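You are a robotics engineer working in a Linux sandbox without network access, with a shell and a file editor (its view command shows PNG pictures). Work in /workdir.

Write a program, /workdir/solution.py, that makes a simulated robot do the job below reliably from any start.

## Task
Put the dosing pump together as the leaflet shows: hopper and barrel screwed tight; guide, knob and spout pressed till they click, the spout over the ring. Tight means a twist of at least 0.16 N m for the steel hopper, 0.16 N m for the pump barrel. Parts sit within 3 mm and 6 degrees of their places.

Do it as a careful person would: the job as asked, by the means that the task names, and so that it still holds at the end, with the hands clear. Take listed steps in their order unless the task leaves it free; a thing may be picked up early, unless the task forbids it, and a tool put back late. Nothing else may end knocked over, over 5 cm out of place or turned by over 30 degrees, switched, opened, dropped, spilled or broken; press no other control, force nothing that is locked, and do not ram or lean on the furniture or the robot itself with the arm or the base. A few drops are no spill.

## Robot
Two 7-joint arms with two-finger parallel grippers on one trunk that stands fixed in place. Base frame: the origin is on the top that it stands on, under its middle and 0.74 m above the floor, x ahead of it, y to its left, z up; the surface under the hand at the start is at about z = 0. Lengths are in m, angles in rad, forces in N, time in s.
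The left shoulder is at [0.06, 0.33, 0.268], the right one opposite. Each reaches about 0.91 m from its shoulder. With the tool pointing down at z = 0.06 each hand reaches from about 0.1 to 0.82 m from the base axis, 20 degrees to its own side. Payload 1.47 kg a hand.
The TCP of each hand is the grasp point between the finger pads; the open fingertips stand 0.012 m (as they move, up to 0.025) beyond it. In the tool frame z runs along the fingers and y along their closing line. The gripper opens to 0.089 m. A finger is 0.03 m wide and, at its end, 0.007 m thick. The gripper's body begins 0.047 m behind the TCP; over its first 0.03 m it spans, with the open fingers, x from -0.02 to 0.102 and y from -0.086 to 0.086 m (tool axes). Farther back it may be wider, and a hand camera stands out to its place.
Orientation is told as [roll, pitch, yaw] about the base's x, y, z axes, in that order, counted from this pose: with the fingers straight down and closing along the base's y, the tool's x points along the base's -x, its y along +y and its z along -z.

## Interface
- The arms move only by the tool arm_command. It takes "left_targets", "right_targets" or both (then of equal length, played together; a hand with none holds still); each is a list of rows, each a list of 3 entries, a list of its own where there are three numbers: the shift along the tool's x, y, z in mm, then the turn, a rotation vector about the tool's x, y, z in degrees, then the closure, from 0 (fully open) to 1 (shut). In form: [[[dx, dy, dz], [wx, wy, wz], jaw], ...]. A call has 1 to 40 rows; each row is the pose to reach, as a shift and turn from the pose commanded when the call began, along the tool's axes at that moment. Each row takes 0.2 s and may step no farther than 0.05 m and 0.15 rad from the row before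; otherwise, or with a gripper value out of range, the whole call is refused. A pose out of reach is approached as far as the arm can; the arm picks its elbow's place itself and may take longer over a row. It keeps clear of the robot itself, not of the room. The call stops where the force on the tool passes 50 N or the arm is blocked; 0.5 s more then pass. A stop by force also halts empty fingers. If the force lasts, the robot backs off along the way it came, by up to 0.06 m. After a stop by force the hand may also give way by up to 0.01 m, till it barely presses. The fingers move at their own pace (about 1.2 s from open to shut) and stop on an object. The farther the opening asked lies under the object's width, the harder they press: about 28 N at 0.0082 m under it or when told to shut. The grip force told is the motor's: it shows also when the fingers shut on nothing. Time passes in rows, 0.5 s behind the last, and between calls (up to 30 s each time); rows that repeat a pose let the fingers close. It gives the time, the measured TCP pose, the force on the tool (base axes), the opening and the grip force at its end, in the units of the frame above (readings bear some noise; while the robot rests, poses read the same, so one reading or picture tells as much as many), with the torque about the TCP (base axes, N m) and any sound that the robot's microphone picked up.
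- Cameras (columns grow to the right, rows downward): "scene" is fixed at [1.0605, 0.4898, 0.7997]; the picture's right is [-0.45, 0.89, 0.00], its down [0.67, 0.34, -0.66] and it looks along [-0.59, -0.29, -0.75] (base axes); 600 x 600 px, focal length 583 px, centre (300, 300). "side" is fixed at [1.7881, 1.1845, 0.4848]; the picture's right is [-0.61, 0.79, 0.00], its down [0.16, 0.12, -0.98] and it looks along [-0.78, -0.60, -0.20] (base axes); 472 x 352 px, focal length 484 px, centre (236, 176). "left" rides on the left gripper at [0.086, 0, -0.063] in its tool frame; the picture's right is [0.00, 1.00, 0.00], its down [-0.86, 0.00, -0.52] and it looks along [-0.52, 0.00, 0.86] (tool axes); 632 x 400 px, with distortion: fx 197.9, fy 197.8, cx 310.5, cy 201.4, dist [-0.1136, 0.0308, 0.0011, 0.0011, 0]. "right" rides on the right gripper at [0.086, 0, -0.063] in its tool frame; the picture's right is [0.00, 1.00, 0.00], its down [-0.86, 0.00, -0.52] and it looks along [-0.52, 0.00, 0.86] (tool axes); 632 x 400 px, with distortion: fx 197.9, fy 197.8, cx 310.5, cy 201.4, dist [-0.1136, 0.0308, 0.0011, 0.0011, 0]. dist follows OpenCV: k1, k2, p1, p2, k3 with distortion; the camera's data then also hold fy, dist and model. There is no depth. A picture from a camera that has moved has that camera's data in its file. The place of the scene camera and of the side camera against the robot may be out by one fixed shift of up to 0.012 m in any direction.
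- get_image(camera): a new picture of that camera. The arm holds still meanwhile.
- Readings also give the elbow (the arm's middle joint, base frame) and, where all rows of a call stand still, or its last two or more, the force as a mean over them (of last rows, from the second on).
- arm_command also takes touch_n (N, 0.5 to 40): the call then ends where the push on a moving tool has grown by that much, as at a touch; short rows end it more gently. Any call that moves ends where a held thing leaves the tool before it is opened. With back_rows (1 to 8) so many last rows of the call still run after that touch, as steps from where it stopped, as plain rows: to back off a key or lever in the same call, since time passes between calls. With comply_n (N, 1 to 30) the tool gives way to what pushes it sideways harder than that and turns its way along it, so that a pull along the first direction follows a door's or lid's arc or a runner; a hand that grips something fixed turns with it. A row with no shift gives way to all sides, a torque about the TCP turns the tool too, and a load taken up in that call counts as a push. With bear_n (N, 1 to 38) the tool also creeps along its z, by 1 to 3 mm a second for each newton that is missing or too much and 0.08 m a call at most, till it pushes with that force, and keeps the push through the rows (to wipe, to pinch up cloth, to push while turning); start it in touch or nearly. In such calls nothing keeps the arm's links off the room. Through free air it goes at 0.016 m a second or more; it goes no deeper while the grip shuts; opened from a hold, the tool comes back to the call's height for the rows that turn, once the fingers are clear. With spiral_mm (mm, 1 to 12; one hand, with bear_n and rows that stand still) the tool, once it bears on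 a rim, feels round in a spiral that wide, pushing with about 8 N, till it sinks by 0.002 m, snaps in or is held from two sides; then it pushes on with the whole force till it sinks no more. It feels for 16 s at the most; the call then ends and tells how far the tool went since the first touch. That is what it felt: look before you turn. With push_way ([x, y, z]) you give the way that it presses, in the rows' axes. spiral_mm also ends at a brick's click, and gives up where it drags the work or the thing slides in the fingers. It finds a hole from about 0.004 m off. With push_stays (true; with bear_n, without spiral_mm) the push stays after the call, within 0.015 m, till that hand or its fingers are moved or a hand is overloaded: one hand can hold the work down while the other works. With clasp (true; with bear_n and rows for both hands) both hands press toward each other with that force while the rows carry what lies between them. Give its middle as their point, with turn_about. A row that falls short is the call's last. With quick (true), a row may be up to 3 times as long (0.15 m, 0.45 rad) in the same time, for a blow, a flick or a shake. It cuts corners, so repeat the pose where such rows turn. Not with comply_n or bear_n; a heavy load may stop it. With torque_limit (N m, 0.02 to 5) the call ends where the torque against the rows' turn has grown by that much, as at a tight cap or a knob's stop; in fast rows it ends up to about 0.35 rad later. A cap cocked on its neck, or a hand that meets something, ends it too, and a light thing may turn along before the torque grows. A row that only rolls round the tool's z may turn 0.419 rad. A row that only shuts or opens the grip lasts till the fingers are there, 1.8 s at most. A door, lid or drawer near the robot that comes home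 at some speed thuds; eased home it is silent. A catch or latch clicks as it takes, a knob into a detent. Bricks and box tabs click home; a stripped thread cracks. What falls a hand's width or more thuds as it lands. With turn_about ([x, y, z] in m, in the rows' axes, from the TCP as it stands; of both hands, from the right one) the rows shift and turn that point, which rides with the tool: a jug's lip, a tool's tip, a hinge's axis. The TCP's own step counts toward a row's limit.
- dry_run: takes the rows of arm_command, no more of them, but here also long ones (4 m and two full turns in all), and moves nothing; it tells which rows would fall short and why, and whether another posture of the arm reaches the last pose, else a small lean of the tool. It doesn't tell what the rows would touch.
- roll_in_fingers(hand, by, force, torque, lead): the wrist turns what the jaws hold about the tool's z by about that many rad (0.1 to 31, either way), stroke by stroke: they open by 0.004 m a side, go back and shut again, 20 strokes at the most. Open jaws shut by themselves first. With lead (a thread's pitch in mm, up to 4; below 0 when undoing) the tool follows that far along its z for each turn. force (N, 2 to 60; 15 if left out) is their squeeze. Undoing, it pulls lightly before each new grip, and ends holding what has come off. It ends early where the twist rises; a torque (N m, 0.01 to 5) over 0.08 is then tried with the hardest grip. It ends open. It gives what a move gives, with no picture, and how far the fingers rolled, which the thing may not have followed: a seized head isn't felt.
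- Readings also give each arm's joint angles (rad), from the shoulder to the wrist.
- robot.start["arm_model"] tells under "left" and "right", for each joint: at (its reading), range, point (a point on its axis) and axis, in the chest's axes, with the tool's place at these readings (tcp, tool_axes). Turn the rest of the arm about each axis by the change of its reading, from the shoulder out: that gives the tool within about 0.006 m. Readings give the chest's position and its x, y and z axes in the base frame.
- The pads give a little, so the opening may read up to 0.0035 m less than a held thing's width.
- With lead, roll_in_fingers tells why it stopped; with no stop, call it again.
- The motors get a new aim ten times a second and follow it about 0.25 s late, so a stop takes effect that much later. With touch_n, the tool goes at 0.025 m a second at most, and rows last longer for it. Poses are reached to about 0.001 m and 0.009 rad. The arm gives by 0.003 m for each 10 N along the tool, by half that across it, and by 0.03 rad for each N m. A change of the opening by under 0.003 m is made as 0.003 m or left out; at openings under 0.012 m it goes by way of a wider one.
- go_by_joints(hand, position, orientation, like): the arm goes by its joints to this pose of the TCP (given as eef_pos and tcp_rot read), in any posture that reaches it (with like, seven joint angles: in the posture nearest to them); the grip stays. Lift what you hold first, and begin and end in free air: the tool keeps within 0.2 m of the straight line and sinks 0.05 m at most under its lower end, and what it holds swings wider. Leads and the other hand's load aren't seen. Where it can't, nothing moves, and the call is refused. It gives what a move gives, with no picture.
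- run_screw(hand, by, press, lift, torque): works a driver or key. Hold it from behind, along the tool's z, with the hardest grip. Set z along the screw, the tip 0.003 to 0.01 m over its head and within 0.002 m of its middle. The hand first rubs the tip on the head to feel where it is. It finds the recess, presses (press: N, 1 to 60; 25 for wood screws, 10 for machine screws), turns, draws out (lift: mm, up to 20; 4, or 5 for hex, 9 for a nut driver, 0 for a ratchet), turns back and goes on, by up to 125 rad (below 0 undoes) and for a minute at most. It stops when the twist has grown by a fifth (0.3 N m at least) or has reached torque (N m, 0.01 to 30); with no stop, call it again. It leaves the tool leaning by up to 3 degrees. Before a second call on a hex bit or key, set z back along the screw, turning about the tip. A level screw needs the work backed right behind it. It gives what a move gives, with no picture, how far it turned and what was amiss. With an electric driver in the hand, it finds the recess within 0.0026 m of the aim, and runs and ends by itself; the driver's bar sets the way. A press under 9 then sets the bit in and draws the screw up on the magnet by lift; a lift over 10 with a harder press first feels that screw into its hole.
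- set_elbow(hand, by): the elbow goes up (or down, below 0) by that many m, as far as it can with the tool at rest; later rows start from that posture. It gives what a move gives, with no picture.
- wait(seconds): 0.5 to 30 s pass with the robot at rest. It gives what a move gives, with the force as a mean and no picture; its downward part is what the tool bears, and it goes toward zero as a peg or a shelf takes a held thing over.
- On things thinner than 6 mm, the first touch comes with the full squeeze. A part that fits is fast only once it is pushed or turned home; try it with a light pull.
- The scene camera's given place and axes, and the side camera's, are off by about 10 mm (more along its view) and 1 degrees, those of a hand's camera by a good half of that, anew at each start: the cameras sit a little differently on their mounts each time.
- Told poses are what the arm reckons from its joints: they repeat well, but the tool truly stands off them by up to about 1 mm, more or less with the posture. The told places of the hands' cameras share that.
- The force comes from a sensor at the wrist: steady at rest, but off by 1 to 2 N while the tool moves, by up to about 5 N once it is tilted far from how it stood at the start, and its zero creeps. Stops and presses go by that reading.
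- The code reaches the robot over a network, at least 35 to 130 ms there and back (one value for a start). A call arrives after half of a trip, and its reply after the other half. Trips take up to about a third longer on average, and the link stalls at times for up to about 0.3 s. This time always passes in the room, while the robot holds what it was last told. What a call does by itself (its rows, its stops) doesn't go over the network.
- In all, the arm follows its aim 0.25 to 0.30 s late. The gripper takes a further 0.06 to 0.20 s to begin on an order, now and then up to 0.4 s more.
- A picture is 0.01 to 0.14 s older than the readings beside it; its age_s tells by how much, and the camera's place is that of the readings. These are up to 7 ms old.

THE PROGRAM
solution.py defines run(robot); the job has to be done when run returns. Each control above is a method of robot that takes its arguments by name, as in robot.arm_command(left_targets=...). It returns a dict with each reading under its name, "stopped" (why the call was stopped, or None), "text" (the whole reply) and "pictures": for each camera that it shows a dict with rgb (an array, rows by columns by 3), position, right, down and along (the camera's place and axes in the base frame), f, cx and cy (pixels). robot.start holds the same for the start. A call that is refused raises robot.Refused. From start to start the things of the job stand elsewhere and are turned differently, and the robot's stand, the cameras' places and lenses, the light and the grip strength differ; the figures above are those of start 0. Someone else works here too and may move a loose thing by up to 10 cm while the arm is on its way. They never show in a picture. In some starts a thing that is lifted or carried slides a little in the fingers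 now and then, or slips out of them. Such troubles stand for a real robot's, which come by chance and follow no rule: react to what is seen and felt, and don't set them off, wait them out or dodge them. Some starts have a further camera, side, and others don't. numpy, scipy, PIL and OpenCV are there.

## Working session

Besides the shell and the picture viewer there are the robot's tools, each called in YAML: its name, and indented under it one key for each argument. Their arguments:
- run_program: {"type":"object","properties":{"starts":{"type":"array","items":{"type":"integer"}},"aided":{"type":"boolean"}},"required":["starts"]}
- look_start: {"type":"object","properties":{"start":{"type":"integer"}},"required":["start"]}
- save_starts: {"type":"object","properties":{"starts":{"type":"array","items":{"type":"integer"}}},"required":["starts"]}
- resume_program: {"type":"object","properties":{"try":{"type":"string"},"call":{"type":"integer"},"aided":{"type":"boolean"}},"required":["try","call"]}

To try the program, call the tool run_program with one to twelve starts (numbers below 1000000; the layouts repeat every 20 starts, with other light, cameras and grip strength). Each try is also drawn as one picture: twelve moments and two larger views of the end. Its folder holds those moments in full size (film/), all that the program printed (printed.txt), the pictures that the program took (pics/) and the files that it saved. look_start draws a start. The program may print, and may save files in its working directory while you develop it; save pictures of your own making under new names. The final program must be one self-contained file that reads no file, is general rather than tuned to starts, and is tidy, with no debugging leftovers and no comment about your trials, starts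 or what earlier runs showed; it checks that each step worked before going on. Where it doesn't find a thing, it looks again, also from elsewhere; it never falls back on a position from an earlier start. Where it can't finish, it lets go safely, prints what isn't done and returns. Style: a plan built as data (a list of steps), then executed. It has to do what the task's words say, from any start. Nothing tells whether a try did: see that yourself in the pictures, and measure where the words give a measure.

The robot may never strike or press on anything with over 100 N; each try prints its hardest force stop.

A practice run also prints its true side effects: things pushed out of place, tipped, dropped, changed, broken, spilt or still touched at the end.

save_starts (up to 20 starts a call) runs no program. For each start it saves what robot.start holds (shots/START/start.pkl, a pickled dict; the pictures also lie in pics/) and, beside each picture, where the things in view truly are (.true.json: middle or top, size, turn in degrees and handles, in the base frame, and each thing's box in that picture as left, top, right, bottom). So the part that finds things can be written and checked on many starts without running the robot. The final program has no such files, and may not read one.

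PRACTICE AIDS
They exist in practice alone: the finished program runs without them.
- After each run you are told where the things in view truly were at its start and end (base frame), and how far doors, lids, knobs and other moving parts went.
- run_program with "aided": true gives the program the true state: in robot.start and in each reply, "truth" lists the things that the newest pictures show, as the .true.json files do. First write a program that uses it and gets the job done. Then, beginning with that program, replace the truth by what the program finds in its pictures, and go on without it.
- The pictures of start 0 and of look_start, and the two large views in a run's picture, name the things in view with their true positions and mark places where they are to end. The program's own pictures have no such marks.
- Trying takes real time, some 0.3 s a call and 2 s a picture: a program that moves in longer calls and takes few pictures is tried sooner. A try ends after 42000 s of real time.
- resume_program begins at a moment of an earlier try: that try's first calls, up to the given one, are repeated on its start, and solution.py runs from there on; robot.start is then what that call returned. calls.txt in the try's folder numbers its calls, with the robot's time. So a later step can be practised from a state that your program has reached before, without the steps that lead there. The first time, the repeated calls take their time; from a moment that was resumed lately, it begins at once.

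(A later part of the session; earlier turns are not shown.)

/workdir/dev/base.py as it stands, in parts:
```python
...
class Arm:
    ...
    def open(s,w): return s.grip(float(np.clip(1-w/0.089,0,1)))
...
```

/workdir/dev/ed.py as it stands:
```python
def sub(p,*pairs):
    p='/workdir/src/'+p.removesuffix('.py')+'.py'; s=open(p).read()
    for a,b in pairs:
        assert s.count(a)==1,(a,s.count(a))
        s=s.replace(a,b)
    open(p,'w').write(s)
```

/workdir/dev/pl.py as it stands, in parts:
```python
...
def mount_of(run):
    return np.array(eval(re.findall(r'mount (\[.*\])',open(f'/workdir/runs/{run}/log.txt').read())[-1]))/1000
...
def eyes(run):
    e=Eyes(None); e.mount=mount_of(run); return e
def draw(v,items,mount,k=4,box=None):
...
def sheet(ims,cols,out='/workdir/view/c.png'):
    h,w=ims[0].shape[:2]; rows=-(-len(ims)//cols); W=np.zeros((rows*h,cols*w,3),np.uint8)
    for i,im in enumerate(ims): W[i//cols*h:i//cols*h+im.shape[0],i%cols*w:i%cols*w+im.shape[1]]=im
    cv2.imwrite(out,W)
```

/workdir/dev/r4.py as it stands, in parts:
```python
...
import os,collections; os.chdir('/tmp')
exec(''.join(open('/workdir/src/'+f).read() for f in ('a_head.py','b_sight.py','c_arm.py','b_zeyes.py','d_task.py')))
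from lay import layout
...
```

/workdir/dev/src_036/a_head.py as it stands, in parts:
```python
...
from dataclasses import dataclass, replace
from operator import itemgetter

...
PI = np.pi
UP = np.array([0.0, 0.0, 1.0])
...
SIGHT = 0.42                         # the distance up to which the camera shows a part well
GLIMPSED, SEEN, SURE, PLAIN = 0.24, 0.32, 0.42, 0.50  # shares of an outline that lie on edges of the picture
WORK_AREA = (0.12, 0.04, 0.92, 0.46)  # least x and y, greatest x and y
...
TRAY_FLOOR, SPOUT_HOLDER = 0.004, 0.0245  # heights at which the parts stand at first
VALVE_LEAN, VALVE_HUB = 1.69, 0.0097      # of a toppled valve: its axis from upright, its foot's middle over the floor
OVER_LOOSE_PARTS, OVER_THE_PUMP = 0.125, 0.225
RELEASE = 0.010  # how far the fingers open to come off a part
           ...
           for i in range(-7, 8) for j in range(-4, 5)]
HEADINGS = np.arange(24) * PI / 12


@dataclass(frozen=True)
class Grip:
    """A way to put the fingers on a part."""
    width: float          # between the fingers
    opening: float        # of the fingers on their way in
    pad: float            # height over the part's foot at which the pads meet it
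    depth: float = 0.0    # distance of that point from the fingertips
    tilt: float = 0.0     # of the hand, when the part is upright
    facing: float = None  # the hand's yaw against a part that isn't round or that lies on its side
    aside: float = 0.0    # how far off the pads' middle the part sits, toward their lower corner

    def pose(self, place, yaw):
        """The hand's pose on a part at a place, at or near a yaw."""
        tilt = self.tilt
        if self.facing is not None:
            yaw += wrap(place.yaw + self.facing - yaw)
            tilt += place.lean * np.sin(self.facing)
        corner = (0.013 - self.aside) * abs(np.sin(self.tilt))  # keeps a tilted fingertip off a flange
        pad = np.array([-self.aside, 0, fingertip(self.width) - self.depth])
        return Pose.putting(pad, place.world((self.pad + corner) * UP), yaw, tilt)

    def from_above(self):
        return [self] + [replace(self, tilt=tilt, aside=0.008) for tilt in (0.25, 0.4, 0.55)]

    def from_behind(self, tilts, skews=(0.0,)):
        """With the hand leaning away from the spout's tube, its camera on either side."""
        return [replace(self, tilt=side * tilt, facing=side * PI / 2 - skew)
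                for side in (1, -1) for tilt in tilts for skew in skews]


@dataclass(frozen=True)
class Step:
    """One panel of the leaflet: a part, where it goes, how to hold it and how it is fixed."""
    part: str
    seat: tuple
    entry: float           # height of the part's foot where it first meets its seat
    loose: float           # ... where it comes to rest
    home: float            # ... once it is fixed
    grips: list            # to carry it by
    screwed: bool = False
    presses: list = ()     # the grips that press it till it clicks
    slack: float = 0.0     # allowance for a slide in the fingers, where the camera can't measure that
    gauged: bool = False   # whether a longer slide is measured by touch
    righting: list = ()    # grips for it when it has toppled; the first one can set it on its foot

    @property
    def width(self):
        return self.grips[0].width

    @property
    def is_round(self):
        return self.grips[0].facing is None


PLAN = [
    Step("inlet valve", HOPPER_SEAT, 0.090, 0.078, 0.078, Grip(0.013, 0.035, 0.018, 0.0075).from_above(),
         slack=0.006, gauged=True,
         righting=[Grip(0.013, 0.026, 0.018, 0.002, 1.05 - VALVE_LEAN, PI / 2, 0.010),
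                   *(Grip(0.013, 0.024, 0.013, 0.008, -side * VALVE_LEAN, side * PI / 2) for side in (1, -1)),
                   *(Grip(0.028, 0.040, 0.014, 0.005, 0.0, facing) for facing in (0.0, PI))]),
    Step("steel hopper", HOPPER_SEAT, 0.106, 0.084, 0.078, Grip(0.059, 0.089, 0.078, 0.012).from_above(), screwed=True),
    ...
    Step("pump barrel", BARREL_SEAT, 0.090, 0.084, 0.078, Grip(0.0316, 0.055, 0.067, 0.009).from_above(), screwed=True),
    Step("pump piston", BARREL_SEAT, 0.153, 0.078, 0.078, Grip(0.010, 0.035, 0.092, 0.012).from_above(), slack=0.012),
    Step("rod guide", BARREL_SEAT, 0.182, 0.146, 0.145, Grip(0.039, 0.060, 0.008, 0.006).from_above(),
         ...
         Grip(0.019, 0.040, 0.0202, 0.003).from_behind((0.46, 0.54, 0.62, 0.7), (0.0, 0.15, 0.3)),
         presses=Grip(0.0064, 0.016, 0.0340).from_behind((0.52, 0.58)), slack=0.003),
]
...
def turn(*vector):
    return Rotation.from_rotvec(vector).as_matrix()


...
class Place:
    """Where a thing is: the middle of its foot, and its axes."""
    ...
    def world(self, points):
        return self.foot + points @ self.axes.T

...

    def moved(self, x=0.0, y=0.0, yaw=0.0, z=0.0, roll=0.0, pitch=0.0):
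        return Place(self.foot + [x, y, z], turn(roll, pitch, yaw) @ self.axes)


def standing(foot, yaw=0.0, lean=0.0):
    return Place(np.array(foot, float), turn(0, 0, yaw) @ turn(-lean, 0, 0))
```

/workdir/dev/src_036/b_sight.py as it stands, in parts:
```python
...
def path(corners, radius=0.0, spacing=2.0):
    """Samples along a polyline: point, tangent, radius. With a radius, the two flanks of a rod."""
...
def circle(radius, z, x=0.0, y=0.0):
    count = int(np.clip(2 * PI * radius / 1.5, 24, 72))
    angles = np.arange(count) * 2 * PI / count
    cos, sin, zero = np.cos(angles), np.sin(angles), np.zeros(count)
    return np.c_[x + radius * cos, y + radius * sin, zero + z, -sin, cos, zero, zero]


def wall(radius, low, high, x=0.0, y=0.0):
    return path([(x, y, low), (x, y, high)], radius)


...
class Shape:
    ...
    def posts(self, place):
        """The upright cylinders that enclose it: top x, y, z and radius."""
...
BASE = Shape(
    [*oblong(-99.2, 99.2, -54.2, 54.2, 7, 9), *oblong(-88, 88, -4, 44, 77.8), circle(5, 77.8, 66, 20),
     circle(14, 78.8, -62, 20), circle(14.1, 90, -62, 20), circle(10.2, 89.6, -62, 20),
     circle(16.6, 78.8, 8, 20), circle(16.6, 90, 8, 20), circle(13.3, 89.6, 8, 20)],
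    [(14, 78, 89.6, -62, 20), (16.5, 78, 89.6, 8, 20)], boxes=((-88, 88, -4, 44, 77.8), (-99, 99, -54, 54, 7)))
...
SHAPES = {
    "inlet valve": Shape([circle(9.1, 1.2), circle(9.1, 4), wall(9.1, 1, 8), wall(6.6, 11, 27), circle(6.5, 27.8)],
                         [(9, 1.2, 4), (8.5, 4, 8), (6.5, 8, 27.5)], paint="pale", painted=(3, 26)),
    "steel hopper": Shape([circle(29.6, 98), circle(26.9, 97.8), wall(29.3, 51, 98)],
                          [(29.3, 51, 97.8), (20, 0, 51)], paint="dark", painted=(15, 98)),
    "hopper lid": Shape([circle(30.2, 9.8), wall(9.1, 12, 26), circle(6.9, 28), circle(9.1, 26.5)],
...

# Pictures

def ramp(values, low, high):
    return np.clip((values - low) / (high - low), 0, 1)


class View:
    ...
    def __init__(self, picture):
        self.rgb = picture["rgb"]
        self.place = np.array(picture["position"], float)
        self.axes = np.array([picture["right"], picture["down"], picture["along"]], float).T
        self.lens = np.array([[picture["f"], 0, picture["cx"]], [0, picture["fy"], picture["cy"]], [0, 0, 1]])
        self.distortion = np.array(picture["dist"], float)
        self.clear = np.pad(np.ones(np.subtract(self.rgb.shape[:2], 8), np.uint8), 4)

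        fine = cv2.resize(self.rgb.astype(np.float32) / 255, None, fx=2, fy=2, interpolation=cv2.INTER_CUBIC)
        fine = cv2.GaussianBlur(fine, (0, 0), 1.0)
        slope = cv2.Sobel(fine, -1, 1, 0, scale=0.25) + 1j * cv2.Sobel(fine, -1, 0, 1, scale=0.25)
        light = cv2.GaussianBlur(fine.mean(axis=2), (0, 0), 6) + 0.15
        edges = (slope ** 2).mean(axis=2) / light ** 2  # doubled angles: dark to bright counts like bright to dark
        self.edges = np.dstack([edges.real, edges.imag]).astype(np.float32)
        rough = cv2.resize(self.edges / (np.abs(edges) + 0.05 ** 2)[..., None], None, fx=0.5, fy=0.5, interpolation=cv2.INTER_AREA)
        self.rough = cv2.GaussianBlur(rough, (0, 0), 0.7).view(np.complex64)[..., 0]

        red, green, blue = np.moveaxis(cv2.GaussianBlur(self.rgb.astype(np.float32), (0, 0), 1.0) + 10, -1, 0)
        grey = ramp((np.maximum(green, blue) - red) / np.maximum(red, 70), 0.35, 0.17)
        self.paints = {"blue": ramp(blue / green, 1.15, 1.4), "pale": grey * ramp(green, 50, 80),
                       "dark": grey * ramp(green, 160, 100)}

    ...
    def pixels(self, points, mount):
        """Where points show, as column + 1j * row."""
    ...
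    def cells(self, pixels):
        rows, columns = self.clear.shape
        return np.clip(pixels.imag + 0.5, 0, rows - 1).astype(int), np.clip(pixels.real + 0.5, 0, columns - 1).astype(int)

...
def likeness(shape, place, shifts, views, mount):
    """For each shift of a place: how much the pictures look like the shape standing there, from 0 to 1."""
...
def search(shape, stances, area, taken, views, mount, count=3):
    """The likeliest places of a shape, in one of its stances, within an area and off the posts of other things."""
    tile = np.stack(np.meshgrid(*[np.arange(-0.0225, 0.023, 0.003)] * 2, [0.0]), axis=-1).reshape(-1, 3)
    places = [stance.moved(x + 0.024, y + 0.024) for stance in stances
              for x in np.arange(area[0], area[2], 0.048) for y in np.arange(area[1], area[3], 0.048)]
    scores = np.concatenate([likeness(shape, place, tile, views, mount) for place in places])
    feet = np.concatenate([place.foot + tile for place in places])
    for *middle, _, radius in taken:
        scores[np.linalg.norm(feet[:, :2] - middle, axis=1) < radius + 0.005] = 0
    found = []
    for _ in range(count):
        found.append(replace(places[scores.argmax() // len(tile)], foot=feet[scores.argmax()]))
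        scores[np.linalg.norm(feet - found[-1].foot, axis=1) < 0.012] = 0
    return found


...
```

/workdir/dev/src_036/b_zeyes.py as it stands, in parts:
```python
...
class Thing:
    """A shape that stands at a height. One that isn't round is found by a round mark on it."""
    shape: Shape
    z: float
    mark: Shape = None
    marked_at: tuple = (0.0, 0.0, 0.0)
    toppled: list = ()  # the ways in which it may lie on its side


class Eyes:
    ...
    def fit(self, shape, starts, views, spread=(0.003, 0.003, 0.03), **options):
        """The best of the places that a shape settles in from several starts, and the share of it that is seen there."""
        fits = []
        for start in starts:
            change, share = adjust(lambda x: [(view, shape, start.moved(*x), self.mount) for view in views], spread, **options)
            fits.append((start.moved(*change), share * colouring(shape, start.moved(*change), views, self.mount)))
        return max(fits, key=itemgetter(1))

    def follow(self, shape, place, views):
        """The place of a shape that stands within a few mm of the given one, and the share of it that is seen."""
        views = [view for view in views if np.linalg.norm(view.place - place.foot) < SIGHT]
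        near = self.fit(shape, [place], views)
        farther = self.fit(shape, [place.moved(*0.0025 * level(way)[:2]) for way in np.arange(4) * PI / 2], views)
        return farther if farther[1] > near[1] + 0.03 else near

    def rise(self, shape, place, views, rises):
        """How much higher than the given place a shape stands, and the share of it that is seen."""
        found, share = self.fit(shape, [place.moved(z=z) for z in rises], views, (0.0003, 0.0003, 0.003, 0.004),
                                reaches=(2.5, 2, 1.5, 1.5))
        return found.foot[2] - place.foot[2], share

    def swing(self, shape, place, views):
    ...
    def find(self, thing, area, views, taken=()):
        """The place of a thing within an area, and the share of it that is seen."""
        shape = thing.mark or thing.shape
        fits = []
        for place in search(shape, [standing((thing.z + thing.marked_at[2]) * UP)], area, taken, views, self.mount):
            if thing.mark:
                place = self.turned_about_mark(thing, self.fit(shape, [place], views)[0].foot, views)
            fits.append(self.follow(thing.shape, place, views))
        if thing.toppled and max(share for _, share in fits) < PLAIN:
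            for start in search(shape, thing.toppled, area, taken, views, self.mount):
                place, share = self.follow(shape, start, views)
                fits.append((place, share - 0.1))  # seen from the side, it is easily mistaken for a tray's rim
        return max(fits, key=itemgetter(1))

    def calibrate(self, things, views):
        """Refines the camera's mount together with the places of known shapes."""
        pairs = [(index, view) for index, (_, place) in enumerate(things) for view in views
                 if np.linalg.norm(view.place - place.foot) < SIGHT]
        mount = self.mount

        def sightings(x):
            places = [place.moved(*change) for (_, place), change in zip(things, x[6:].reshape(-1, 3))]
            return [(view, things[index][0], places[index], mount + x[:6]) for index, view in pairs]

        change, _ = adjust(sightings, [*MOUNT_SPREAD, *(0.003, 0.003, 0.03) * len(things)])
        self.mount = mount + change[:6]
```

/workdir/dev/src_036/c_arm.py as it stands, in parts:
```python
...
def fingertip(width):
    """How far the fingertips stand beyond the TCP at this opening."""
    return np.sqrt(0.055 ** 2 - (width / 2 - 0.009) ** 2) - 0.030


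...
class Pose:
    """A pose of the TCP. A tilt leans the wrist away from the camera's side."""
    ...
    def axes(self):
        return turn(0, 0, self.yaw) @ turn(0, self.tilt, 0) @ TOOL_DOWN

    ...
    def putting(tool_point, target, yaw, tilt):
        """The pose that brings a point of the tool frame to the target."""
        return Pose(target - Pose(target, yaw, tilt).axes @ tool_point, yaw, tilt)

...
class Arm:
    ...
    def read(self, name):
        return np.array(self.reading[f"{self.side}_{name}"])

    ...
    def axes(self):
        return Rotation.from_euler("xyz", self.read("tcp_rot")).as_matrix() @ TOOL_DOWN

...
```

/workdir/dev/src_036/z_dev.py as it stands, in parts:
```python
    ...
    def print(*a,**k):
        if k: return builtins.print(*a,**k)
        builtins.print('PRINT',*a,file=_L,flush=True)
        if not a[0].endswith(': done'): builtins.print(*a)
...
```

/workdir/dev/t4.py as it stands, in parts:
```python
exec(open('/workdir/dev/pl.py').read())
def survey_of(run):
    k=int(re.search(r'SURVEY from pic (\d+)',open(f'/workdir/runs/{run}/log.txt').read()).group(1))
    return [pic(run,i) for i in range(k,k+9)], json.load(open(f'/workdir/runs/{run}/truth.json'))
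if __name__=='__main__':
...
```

View /workdir/view/c.png

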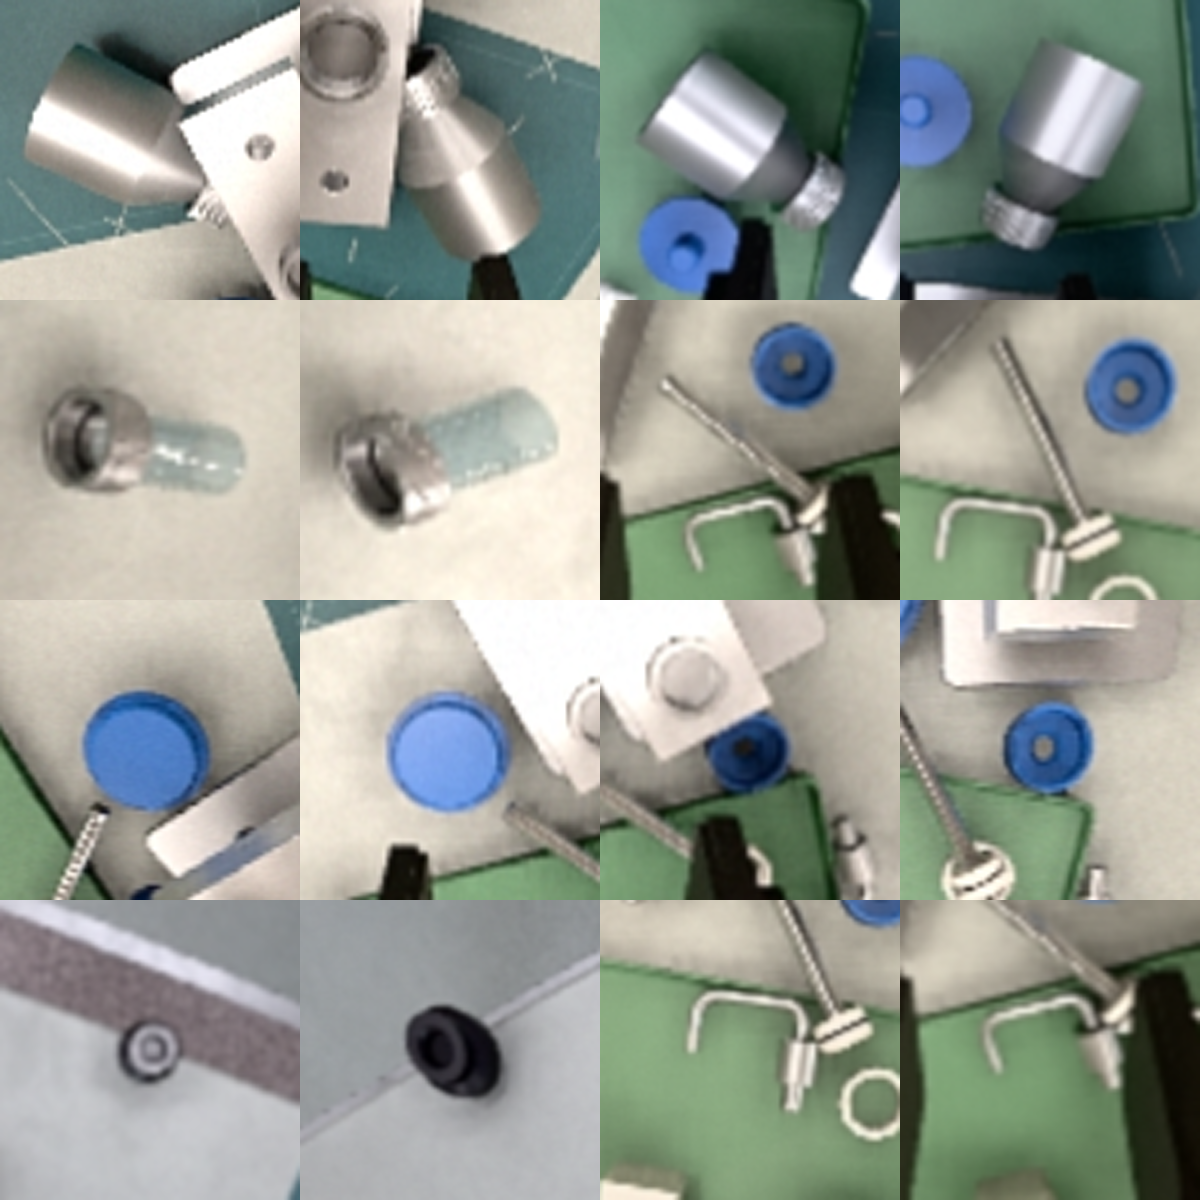

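```bash
cd /workdir && cat dev/ed.py && cat > dev/p1.py <<'E'
import sys; sys.path.insert(0,'/workdir/dev'); from ed import sub
sub('a_head.py',
('''VALVE_LEAN, VALVE_HUB = 1.69, 0.0097      # of a toppled valve: its axis from upright, its foot's middle over the floor
''',''),
('''HEADINGS = np.arange(24) * PI / 12
''','''SAGS = (0.02, 0.08, 0.08, -0.18)  # before each round of them, how much farther the spout is taken to have sagged in the fingers
TILTS = np.arange(-0.55, 1.21, 0.05)  # at which the hand can work near the table
'''),
('''        corner = (0.013 - self.aside) * abs(np.sin(self.tilt))  # keeps a tilted fingertip off a flange
        pad = np.array([-self.aside, 0, fingertip(self.width) - self.depth])
        return Pose.putting(pad, place.world((self.pad + corner) * UP), yaw, tilt)

    def from_above(self):
        return [self] + [replace(self, tilt=tilt, aside=0.008) for tilt in (0.25, 0.4, 0.55)]
''','''        pad = np.array([-self.aside, 0, fingertip(self.width) - self.depth])
        return Pose.putting(pad, place.world(self.pad * UP), yaw, tilt)

    def tilted(self, tilt, aside=0.0, facing=None):
        """With the hand at a tilt, and so much higher that the fingertips' lower corners keep off a flange."""
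        return replace(self, tilt=tilt, aside=aside, facing=facing, pad=self.pad + (0.013 - aside) * abs(np.sin(tilt)))

    def from_above(self):
        return [self] + [self.tilted(tilt, 0.008) for tilt in (0.25, 0.4, 0.55)]
'''),
('''[replace(self, tilt=side * tilt, facing=side * PI / 2 - skew)''','''[self.tilted(side * tilt, facing=side * PI / 2 - skew)'''),
('''    righting: list = ()    # grips for it when it has toppled; the first one can set it on its foot
''','''    heft: float = np.inf   # a greater load means that its holder comes along
'''),
('''slack=0.006, gauged=True,
         righting=[Grip(0.013, 0.026, 0.018, 0.002, 1.05 - VALVE_LEAN, PI / 2, 0.010),
                   *(Grip(0.013, 0.024, 0.013, 0.008, -side * VALVE_LEAN, side * PI / 2) for side in (1, -1)),
                   *(Grip(0.028, 0.040, 0.014, 0.005, 0.0, facing) for facing in (0.0, PI))]),''','slack=0.006, gauged=True),'),
('.from_above(), slack=0.012),','.from_above(),\n         slack=0.012, heft=1.7),'),
('(0.52, 0.58)), slack=0.003),','(0.52, 0.58)), slack=0.003, heft=1.6),'),
('''    @property
    def is_lying(self):
        return self.lean > 1

''',''),
('''z=0.0, roll=0.0, pitch=0.0):
        return Place(self.foot + [x, y, z], turn(roll, pitch, yaw) @ self.axes)''','''z=0.0, lean=0.0):
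        return Place(self.foot + [x, y, z], turn(0, 0, yaw) @ self.axes @ turn(-lean, 0, 0))'''),
('''turn(0, 0, yaw) @ turn(-lean, 0, 0))


#'''[:-3] if 0 else '''    return Place(np.array(foot, float), turn(0, 0, yaw) @ turn(-lean, 0, 0))''','''    return Place(np.array(foot, float), np.eye(3)).moved(yaw=yaw, lean=lean)'''))
sub('b_sight.py',
('''

# Pictures
''','''

@dataclass
class Body:
    """A round part as it shows from all sides and as it can be handled, for when it has fallen."""
    profile: list  # its corners (radius, z), from the foot up
    bores: list    # further circles (radius, z) on its ends
    paint: str
    waist: float   # the z at which the fingers take it
    rests: tuple   # the leans at which it comes to rest, in the order in which it is turned upright

    def __post_init__(self):
        self.radii, self.heights = np.array(self.profile).T / 1000
        lines, drums = [circle(*corner) for corner in self.profile + self.bores], []
        for (radius, low), (next_radius, high) in zip(self.profile, self.profile[1:]):
            for z in np.arange(low, high - 1, 2):
                between = np.interp(z + 1, (low, high), (radius, next_radius))
                lines.append(wall(between, z, z + 2))
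            if high > low:
                drums.append((min(radius, next_radius), low, high))
        self.shape = Shape(lines, drums, paint=self.paint, painted=(0.7 * self.radius(self.waist / 1000) * 1000, self.waist))

    def radius(self, z):
        return np.interp(z, self.heights, self.radii)

    def over_floor(self, z, lean):
        """How high a point of its axis lies when it rests at a lean."""
        return np.max(self.radii * np.sin(lean) + (z - self.heights) * np.cos(lean))

    def stances(self, lean, count):
        """Its places at so many headings, with its middle over the origin of a tray's floor."""
        middle = self.heights[-1] / 2
        turned = [standing((TRAY_FLOOR + self.over_floor(middle, lean)) * UP, yaw, lean) for yaw in np.arange(count) * 2 * PI / count]
        return [replace(place, foot=place.world(-middle * UP)) for place in turned]

    def grips(self, *leans):
        """The grips across its waist that keep the hand off the floor at each of some leans."""
        pad = self.waist / 1000
        heights = np.array([self.over_floor(pad, lean) for lean in leans]) - 0.0015
        width, depth = 2 * self.radius(pad), min(0.015, heights.min() / 1.42)
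        grips = []
        for tilt, side, aside in product(TILTS[::2 if len(leans) == 1 else 1], (1, -1), {0.015 - depth, depth - 0.015}):
            tilts = tilt + side * (np.array(leans) - leans[0])
            lowest = depth * np.cos(tilts) + 0.015 * np.abs(np.sin(tilts)) - aside * np.sin(tilts)
            if TILTS[0] <= tilts.min() and tilts.max() <= TILTS[-1] and np.all(lowest < heights):
                grips.append(Grip(width, width + 0.018, pad, depth, tilt - side * leans[0], side * PI / 2, aside))
        return grips


BODIES = {
    "inlet valve": Body([(9.1, 1), (9.1, 8), (6.6, 8), (6.6, 28)], [], "pale", 22, (1.69, 0.0)),
    "steel hopper": Body([(20, 0), (20, 18), (14, 18), (29.4, 51), (29.4, 98)], [(14, 0), (26.9, 98)], "grey", 70, (1.45, 0.0)),
    "hopper lid": Body([(26.5, 0), (26.5, 5), (30.2, 5), (30.2, 9.8), (9.1, 9.8), (9.1, 27.5)], [], "blue", 7.4, (PI, 1.4, 0.0)),
    "pump barrel": Body([(22.2, 0), (22.2, 18.5), (15.9, 18.5), (15.9, 75)], [(16.6, 0)], "", 46, (1.68, 0.0)),
    "pump piston": Body([(12.2, 0), (12.2, 12.6), (4.8, 12.6), (4.8, 103.3)], [], "grey", 46, (1.67, 0.0)),
    "rod guide": Body([(19.5, 0), (19.5, 15)], [(16.3, 0), (5.1, 15)], "blue", 7.5, (PI, PI / 2, 0.0)),
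    "piston knob": Body([(10.3, 0), (10.3, 11), (14.7, 11), (14.7, 21), (12, 24.2)], [(5, 0)], "dark", 16, (PI, 1.4, 0.0)),
}


# Pictures
'''),
('''"dark": grey * ramp(green, 160, 100)}''','''"dark": grey * ramp(green, 160, 100), "grey": grey}'''),
('''    places = [stance.moved(x + 0.024, y + 0.024) for stance in stances
              for x in np.arange(area[0], area[2], 0.048) for y in np.arange(area[1], area[3], 0.048)]
    scores = np.concatenate([likeness(shape, place, tile, views, mount) for place in places])
    feet = np.concatenate([place.foot + tile for place in places])
    for *middle, _, radius in taken:
        scores[np.linalg.norm(feet[:, :2] - middle, axis=1) < radius + 0.005] = 0
    found = []
    for _ in range(count):
        found.append(replace(places[scores.argmax() // len(tile)], foot=feet[scores.argmax()]))
        scores[np.linalg.norm(feet - found[-1].foot, axis=1) < 0.012] = 0
    return found''','''    tiles = list(product(*(np.arange(area[axis], area[axis + 2], 0.048) + 0.024 for axis in (0, 1))))
    spots = np.concatenate([middle + tile[:, :2] for middle in tiles])
    scores = np.array([np.concatenate([likeness(shape, stance.moved(*middle), tile, views, mount) for middle in tiles])
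                       for stance in stances])
    for *middle, _, radius in taken:
        scores[:, np.linalg.norm(spots - middle, axis=1) < radius + 0.005] = 0
    found = []
    for _ in range(count):
        stance, spot = np.unravel_index(scores.argmax(), scores.shape)
        found.append(stances[stance].moved(*spots[spot]))
        scores[:, np.linalg.norm(spots - spots[spot], axis=1) < 0.012] = 0
    return found'''))
sub('a_head.py',('from operator import','from itertools import product\nfrom operator import'))
sub('b_zeyes.py',
('''    toppled: list = ()  # the ways in which it may lie on its side
''',''),
('''        if thing.toppled and max(share for _, share in fits) < PLAIN:
            for start in search(shape, thing.toppled, area, taken, views, self.mount):
                place, share = self.follow(shape, start, views)
                fits.append((place, share - 0.1))  # seen from the side, it is easily mistaken for a tray's rim
        return max(fits, key=itemgetter(1))
''','''        return max(fits, key=itemgetter(1))

    def find_fallen(self, body, area, views, taken):
        """The place of a part that may have come to rest in any way and on anything low, and the share of it that is seen."""
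        fits = []
        for lean in body.rests:
            is_lying = 0 < lean < PI
            stances = body.stances(lean, int(24 + 500 * body.shape.top) if is_lying else 1)
            for start in search(body.shape, stances, area, taken, views, self.mount):
                near = [view for view in views if np.linalg.norm(view.place - start.foot) < SIGHT]
                starts = [start.moved(z=z) for z in (0.0, -0.004)]
                spread = (0.003, 0.003, 0.05, 0.003, 0.06 if is_lying else 1e-6)
                fits.append(self.fit(body.shape, [self.fit(body.shape, starts, near, spread)[0]], near, spread))
        return max(fits, key=itemgetter(1))
'''))
E
python3 dev/p1.py && cat > dev/t5.py <<'E'
"""offline: finding fallen parts"""
exec(open('/workdir/dev/t4.py').read().split("if __name__")[0])
from multiprocessing import Pool
CASES=[('0','steel hopper'),('6','steel hopper'),('17','steel hopper'),('2','steel hopper'),('0','pump barrel'),('8','pump barrel'),('6','pump barrel'),('0','pump piston'),('2','pump piston'),('6','pump piston'),('8','pump piston'),
 ('0','hopper lid'),('17','hopper lid'),('6','hopper lid'),('0','rod guide'),('2','rod guide'),('6','rod guide'),('8','rod guide'),('17','rod guide'),('0','piston knob'),('2','piston knob'),('6','piston knob'),('17','piston knob'),('0','inlet valve'),('6','inlet valve'),('17','inlet valve'),('8','inlet valve')]
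def one(case):
    cv2.setNumThreads(1)
    run,name='039_start'+case[0],case[1]; V,T=survey_of(run); e=eyes(run); t=time.time(); b=BODIES[name]; c=np.array(T[name]['centre'])
    area=WORK_AREA if WIDE else (*c[:2]-.04,*c[:2]+.04); taken=[]
    if WIDE:
        B=T['dosing pump base']; taken=BASE.posts(standing([*B['centre'][:2],0],np.radians(B['yaw']))); taken=taken[taken[:,2]>.01]
    p,s=e.find_fallen(b,area,V,taken); mid=p.world(b.shape.top/2*UP)
    v=min(V,key=lambda v:np.linalg.norm(v.place-c)*(1+abs(v.pixels(c,e.mount)-310-200j)/400)+(v.clear[v.cells(v.pixels(c,e.mount))]==0))
    k=int(np.clip(1.0*np.linalg.norm(v.place-c)/max(b.shape.top,.05),2,8))
    return '%-3s %-13s err %s lean %.0f true %s share %.2f %.0fs'%(case[0],name,(1000*(mid-c)).round(1),np.degrees(p.lean),T[name]['tilt'],s,time.time()-t),draw(v,[(b.shape,p)],e.mount,k,240)
WIDE='wide' in sys.argv
if __name__=='__main__':
    keys=[a for a in sys.argv[1:] if a!='wide']
    R=Pool(2).map(one,[c for c in CASES if not keys or any(k in c[1] for k in keys)],1)
    print('\n'.join(r[0] for r in R)); sheet([r[1] for r in R],7)
E
time python3 dev/t5.py
```

```text
def sub(p,*pairs):
    p='/workdir/src/'+p.removesuffix('.py')+'.py'; s=open(p).read()
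    for a,b in pairs:
        assert s.count(a)==1,(a,s.count(a))
        s=s.replace(a,b)
    open(p,'w').write(s)
0   steel hopper  err [ 0.4  1.1 -0.6] lean 87 true 87 share 0.36 7s
6   steel hopper  err [ 0.5 -0.6  0.5] lean 79 true 79 share 0.48 6s
17  steel hopper  err [ 0.8 -0.5  0.9] lean 77 true 78 share 0.42 5s
2   steel hopper  err [-0.   0.6 -0.1] lean 0 true 0 share 0.61 6s
0   pump barrel   err [0.5 0.8 0.2] lean 96 true 96 share 0.57 2s
8   pump barrel   err [-0.  -0.1  0.1] lean 96 true 96 share 0.52 2s
6   pump barrel   err [-0.4 -0.6  0.2] lean 0 true 0 share 0.43 5s
0   pump piston   err [0.8 0.9 1. ] lean 91 true 91 share 0.56 4s
2   pump piston   err [ 0.6  0.8 -0.3] lean 98 true 98 share 0.54 5s
6   pump piston   err [ 0.1  0.6 -0.4] lean 101 true 100 share 0.37 5s
8   pump piston   err [2.8 4.1 0.1] lean 0 true 0 share 0.35 3s
0   hopper lid    err [-0.4  0.2 -1.6] lean 180 true 180 share 0.59 5s
17  hopper lid    err [ 0.2  0.4 -1.3] lean 180 true 180 share 0.50 4s
6   hopper lid    err [-0.6 -0.6 -0.6] lean 0 true 0 share 0.57 4s
0   rod guide     err [ 0.4  1.  -0.8] lean 180 true 180 share 0.54 3s
2   rod guide     err [-0.7  0.4 -3.8] lean 0 true 180 share 0.52 3s
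6   rod guide     err [ 0.3 -0.3 -0.2] lean 0 true 0 share 0.82 3s
8   rod guide     err [-0.2  0.2 -0.6] lean 0 true 0 share 0.74 2s
17  rod guide     err [-1.2 -0.4  0.5] lean 0 true 12 share 0.55 3s
0   piston knob   err [-0.3  0.3 -0.2] lean 180 true 180 share 0.70 3s
2   piston knob   err [-0.   0.5 -1. ] lean 71 true 70 share 0.65 3s
6   piston knob   err [ 0.2 -1.   0.1] lean 180 true 180 share 0.67 3s
17  piston knob   err [-0.1 -0.4 -0.7] lean 0 true 0 share 0.64 3s
0   inlet valve   err [-1.7  2.5  5.4] lean 89 true 97 share 0.34 2s
6   inlet valve   err [-7.1  9.9 -1.2] lean 103 true 97 share 0.48 2s
17  inlet valve   err [-0.1 -0.5  1.5] lean 97 true 97 share 0.47 3s
8   inlet valve   err [ 0.3  0.8 -0.1] lean 0 true 0 share 0.57 3s
real	1m3.070s
user	2m1.338s
sys	0m2.173s
```

View /workdir/view/c.png

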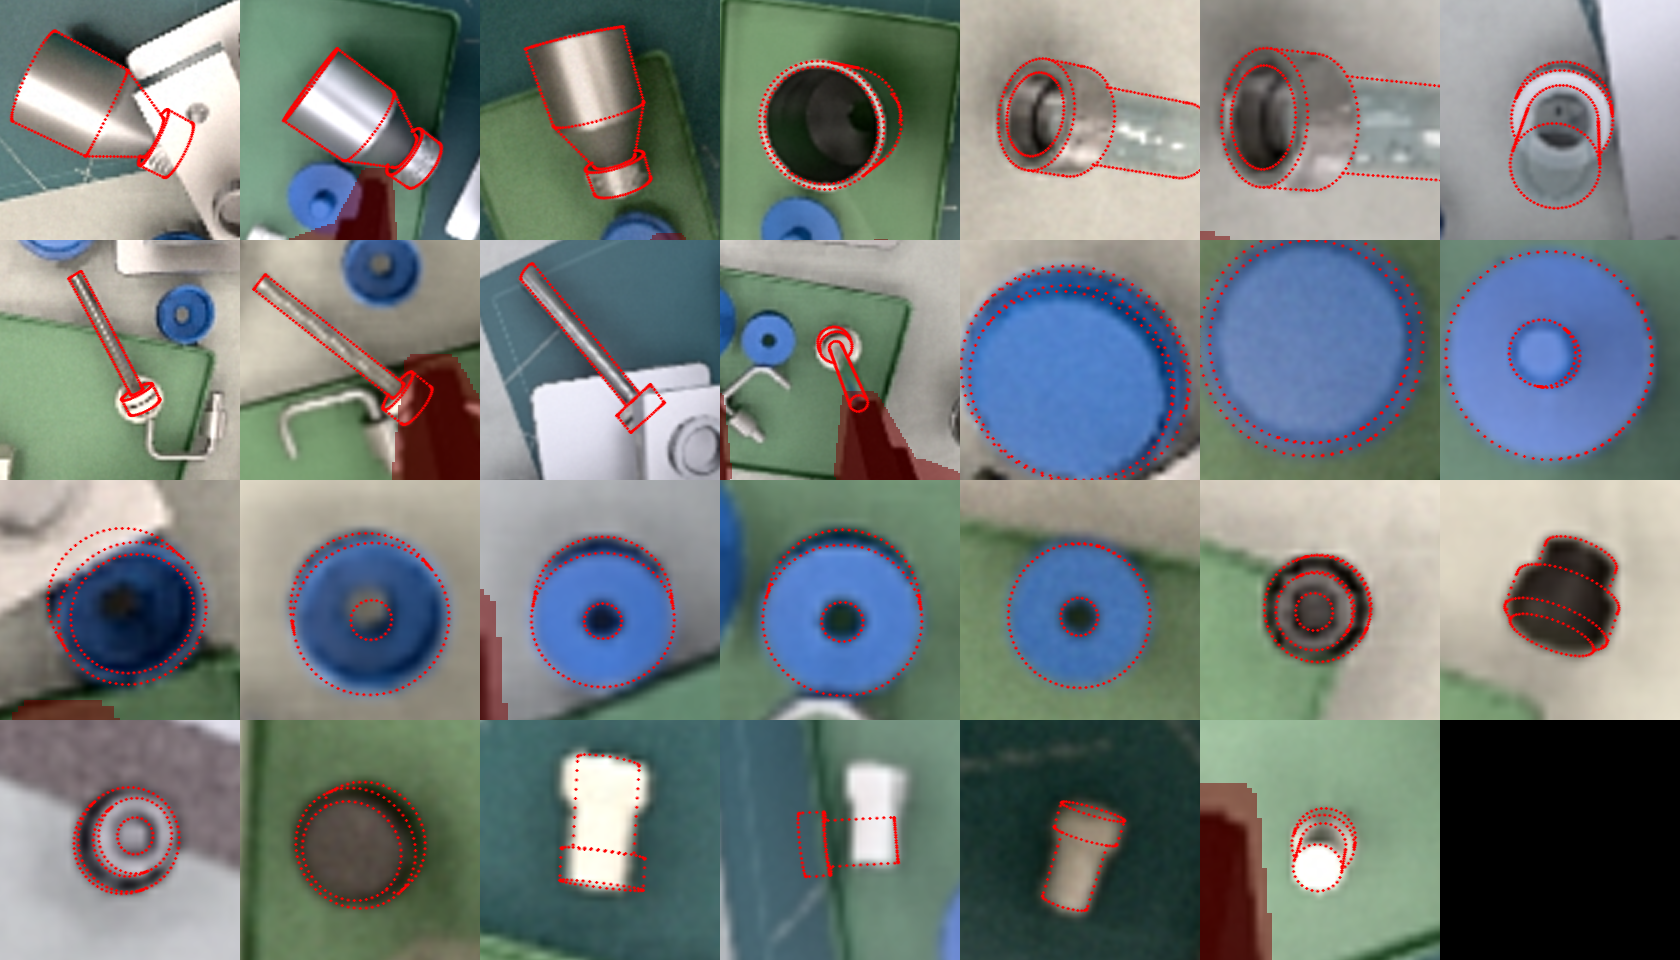

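```bash
cd /workdir && cat > dev/t6.py <<'E'
exec(open('/workdir/dev/t4.py').read().split("if __name__")[0])
ims=[]
for run,name in [('2','rod guide'),('0','rod guide'),('17','inlet valve')]:
    run='039_start'+run; V,T=survey_of(run); c=np.array(T[name]['centre']); m=mount_of(run); b=BODIES[name]
    p=standing(c+.0075*UP,0,PI) if 'guide' in name else eyes(run).find_fallen(b,(*c[:2]-.04,*c[:2]+.04),V,[])[0]
    for v in sorted(V,key=lambda v:np.linalg.norm(v.place-c)*(1+abs(v.pixels(c,m)-310-200j)/400)+(v.clear[v.cells(v.pixels(c,m))]==0))[:4]:
        v.rgb=(255*(v.rgb/255)**.7).astype(np.uint8); ims.append(draw(v,[(b.shape,p)],m,7,330))
sheet(ims,4)
E
python3 dev/t6.py
```

```text
(no output)
```

View /workdir/view/c.png

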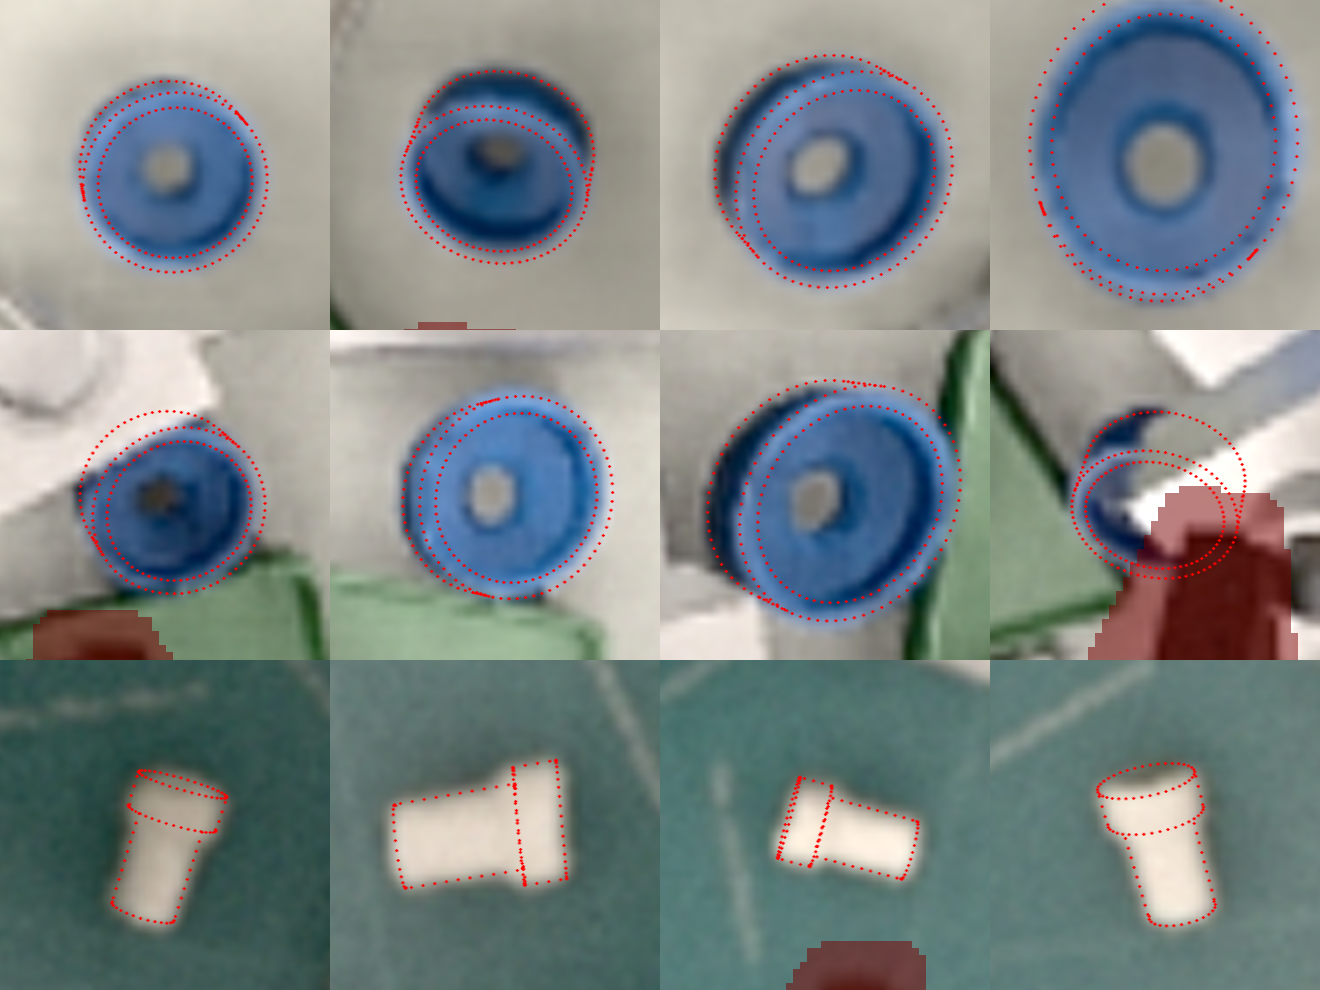

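```bash
cd /workdir && cat > dev/p2.py <<'E'
import sys,re; sys.path.insert(0,'/workdir/dev'); from ed import sub
s=open('/workdir/src/b_sight.py').read()
a=s.index('@dataclass\nclass Body:'); b=s.index('# Pictures\n')
new='''@dataclass
class Body:
    """A round part that has fallen: how it rests, what it shows then, and how the fingers can take it."""
    profile: list        # its corners (radius, z) in mm, from the foot up
    rings: list          # the circles (radius, z) that show on it
    paint: str
    waist: float         # the z at which the fingers take it
    rests: tuple         # its leans on the way from upside down to upright
    recess: float = 0.0  # how far its foot is hollow

    def __post_init__(self):
        self.radii, self.heights = np.array(self.profile).T / 1000
        slices = [(1000 * self.radius((z + 1) / 1000), z, z + 2) for z in np.arange(0, self.profile[-1][1] - 1, 2)]
        drums = [(min(one, other), max(low, self.recess), high)
                 for (one, low), (other, high) in zip(self.profile, self.profile[1:]) if high > low]
        self.shape = Shape([circle(*ring) for ring in self.rings] + [wall(*piece) for piece in slices], drums,
                           paint=self.paint, painted=(700 * self.radius(self.waist / 1000), self.waist))

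    def radius(self, z):
        return np.interp(z, self.heights, self.radii)

    def over_floor(self, z, lean):
        """How high a point of its axis lies when it rests at a lean."""
        return np.max(self.radii * np.sin(lean) + (z - self.heights) * np.cos(lean))

    def stances(self, lean, count):
        """Its places on a tray's floor at so many headings, with its middle over the origin."""
        middle = self.heights[-1] / 2
        hubs = [standing((TRAY_FLOOR + self.over_floor(middle, lean)) * UP, yaw, lean)
                for yaw in np.arange(count) * 2 * PI / count]
        return [replace(hub, foot=hub.world(-middle * UP)) for hub in hubs]

    def grips(self, *leans):
        """The grips across its waist that keep the hand off the floor at each of some leans."""
        pad = self.waist / 1000
        room = np.array([self.over_floor(pad, lean) for lean in leans]) - 0.0015
        width, depth = 2 * self.radius(pad), min(0.015, room.min() / 1.42)
        grips = []
        for tilt, side, aside in product(TILTS, (1, -1), {0.015 - depth, depth - 0.015}):
            tilts = tilt + side * (np.array(leans) - leans[0])
            lowest = depth * np.cos(tilts) + 0.015 * np.abs(np.sin(tilts)) - aside * np.sin(tilts)
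            if TILTS[0] <= tilts.min() and tilts.max() <= TILTS[-1] and np.all(lowest < room):
                grips.append(Grip(width, width + 0.018, pad, depth, tilt - side * leans[0], side * PI / 2, aside))
        return grips


BODIES = {
    "inlet valve": Body([(9.1, 0.7), (9.1, 7.5), (6.7, 11), (6.7, 28)], [(9, 0.7), (6.5, 28)], "pale", 22, (1.69, 0.0)),
    "steel hopper": Body([(20, 0), (20, 18), (14, 18), (29.4, 51), (29.4, 98)],
                         [(14, 0), (20, 0), (20, 18), (29.4, 51), (29.4, 98), (26.9, 98)], "grey", 70, (1.45, 0.0)),
    "hopper lid": Body([(26.5, 0), (26.5, 5), (30.2, 5), (30.2, 9.8), (9.1, 9.8), (9.1, 27.5)],
                       [(26.5, 0), (26.5, 5), (30.2, 5), (30.2, 9.8)], "blue", 7.4, (PI, 1.42, 0.0)),
    "pump barrel": Body([(22.2, 0), (22.2, 18.5), (15.9, 18.5), (15.9, 75)],
                        [(16.6, 0), (22.2, 0), (22.2, 18.5), (15.9, 75)], "", 46, (1.68, 0.0)),
    "pump piston": Body([(12.2, 0), (12.2, 12.6), (4.8, 12.6), (4.8, 103.3)],
                        [(12.2, 0), (12.2, 12.6), (4.8, 103.3)], "grey", 46, (1.67, 0.0)),
    "rod guide": Body([(19.5, 0), (19.5, 15)], [(19.5, 0), (16.3, 0), (16.3, 7), (5.1, 7), (19.5, 15), (5.1, 15)],
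                      "blue", 7.5, (PI, PI / 2, 0.0), recess=7),
    "piston knob": Body([(10.3, 0), (10.3, 11), (14.7, 11), (14.7, 21), (12, 24.2)],
                        [(5, 0), (10.3, 0), (14.7, 11), (14.7, 21), (12, 24.2)], "dark", 16, (PI, 1.42, 0.0)),
}


'''
open('/workdir/src/b_sight.py','w').write(s[:a]+new+s[b:])
s=open('/workdir/src/b_zeyes.py').read()
a=s.index('    def find_fallen'); b=s.index('    def calibrate')
new='''    def find_at_rest(self, shape, body, lean, views, taken):
        """The place of a part that rests at about a lean on anything low, and the share of it that is seen."""
        is_lying = 0 < lean < PI
        stances = body.stances(lean, int(24 + 500 * shape.top) if is_lying else 1)
        spread = (0.003, 0.003, 0.05, 0.003, 0.06 if is_lying else 1e-6)
        fits = []
        for start in search(shape, stances, WORK_AREA, taken, views, self.mount):
            near = [view for view in views if np.linalg.norm(view.place - start.foot) < SIGHT]
            starts = [start, start.moved(z=-TRAY_FLOOR)]
            if is_lying:
                starts.append(start.moved(*shape.top * start.axes[:2, 2], PI))
            fits.append(self.fit(shape, [self.fit(shape, starts, near, spread)[0]], near, spread))
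        return max(fits, key=itemgetter(1))

'''
open('/workdir/src/b_zeyes.py','w').write(s[:a]+new+s[b:])
s=open('/workdir/dev/t5.py').read()
s=s.replace("    area=WORK_AREA if WIDE else (*c[:2]-.04,*c[:2]+.04); taken=[]","    taken=[]\n    if not WIDE: globals()['WORK_AREA']=(*c[:2]-.04,*c[:2]+.04)")
s=s.replace("p,s=e.find_fallen(b,area,V,taken);","F=[e.find_at_rest(b.shape if l else SHAPES[name],b,l,V,taken) for l in b.rests]; p,s=max(F,key=itemgetter(1));")
s=s.replace("share %.2f %.0fs'","shares %s %.0fs'").replace("T[name]['tilt'],s,","T[name]['tilt'],' '.join('%.2f'%f[1] for f in F),")
open('/workdir/dev/t5.py','w').write(s)
E
python3 dev/p2.py && time python3 dev/t5.py; (python3 dev/t5.py wide > /tmp/wide.txt 2>&1 &)
```

```text
0   steel hopper  err [ 0.4  1.1 -0.7] lean 87 true 87 shares 0.37 0.08 8s
6   steel hopper  err [ 0.8 -0.7  0.3] lean 78 true 79 shares 0.49 0.08 6s
17  steel hopper  err [ 0.7 -0.4  1. ] lean 77 true 78 shares 0.42 0.11 6s
2   steel hopper  err [-0.1  0.6 -0. ] lean 0 true 0 shares 0.19 0.75 6s
0   pump barrel   err [0.4 0.7 0.2] lean 96 true 96 shares 0.57 0.21 2s
8   pump barrel   err [-0.  -0.1  0. ] lean 96 true 96 shares 0.52 0.21 2s
6   pump barrel   err [-0.4 -0.6 -0.2] lean 0 true 0 shares 0.24 0.51 5s
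0   pump piston   err [0.8 1.  1. ] lean 91 true 91 shares 0.56 0.24 5s
2   pump piston   err [ 0.7  0.8 -0.3] lean 98 true 98 shares 0.54 0.25 5s
6   pump piston   err [ 0.2  0.6 -0.7] lean 101 true 100 shares 0.37 0.26 5s
8   pump piston   err [0.4 0.2 1. ] lean 0 true 0 shares 0.29 0.49 4s
0   hopper lid    err [-0.4  0.2 -1.6] lean 180 true 180 shares 0.59 0.21 0.34 5s
17  hopper lid    err [ 0.2  0.4 -1.3] lean 180 true 180 shares 0.51 0.28 0.34 4s
6   hopper lid    err [-0.8 -0.7 -0.5] lean 0 true 0 shares 0.38 0.24 0.63 4s
0   rod guide     err [ 0.4  1.  -0.8] lean 0 true 180 shares 0.48 0.31 0.52 3s
2   rod guide     err [-0.7  0.4 -3.7] lean 0 true 180 shares 0.48 0.27 0.53 4s
6   rod guide     err [ 0.3 -0.3 -0.2] lean 0 true 0 shares 0.45 0.44 0.82 4s
8   rod guide     err [-0.2  0.2 -0.5] lean 0 true 0 shares 0.41 0.41 0.74 3s
17  rod guide     err [-1.2 -0.4  0.4] lean 0 true 12 shares 0.37 0.31 0.55 3s
0   piston knob   err [-0.3  0.2 -0.4] lean 180 true 180 shares 0.73 0.46 0.65 4s
2   piston knob   err [-0.   0.5 -1. ] lean 71 true 70 shares 0.40 0.65 0.45 4s
6   piston knob   err [ 0.2 -1.  -0.1] lean 180 true 180 shares 0.70 0.53 0.61 4s
17  piston knob   err [-0.1 -0.5 -0.6] lean 0 true 0 shares 0.45 0.49 0.64 3s
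0   inlet valve   err [ 1.2  1.3 -0.2] lean 96 true 97 shares 0.70 0.27 2s
6   inlet valve   err [-1.1 -0.2  3.7] lean 96 true 97 shares 0.64 0.39 2s
17  inlet valve   err [-0.2 -0.3  1.5] lean 97 true 97 shares 0.66 0.34 3s
8   inlet valve   err [0.4 0.9 0. ] lean 0 true 0 shares 0.31 0.68 3s
real	1m8.290s
user	2m10.598s
sys	0m2.229s
```

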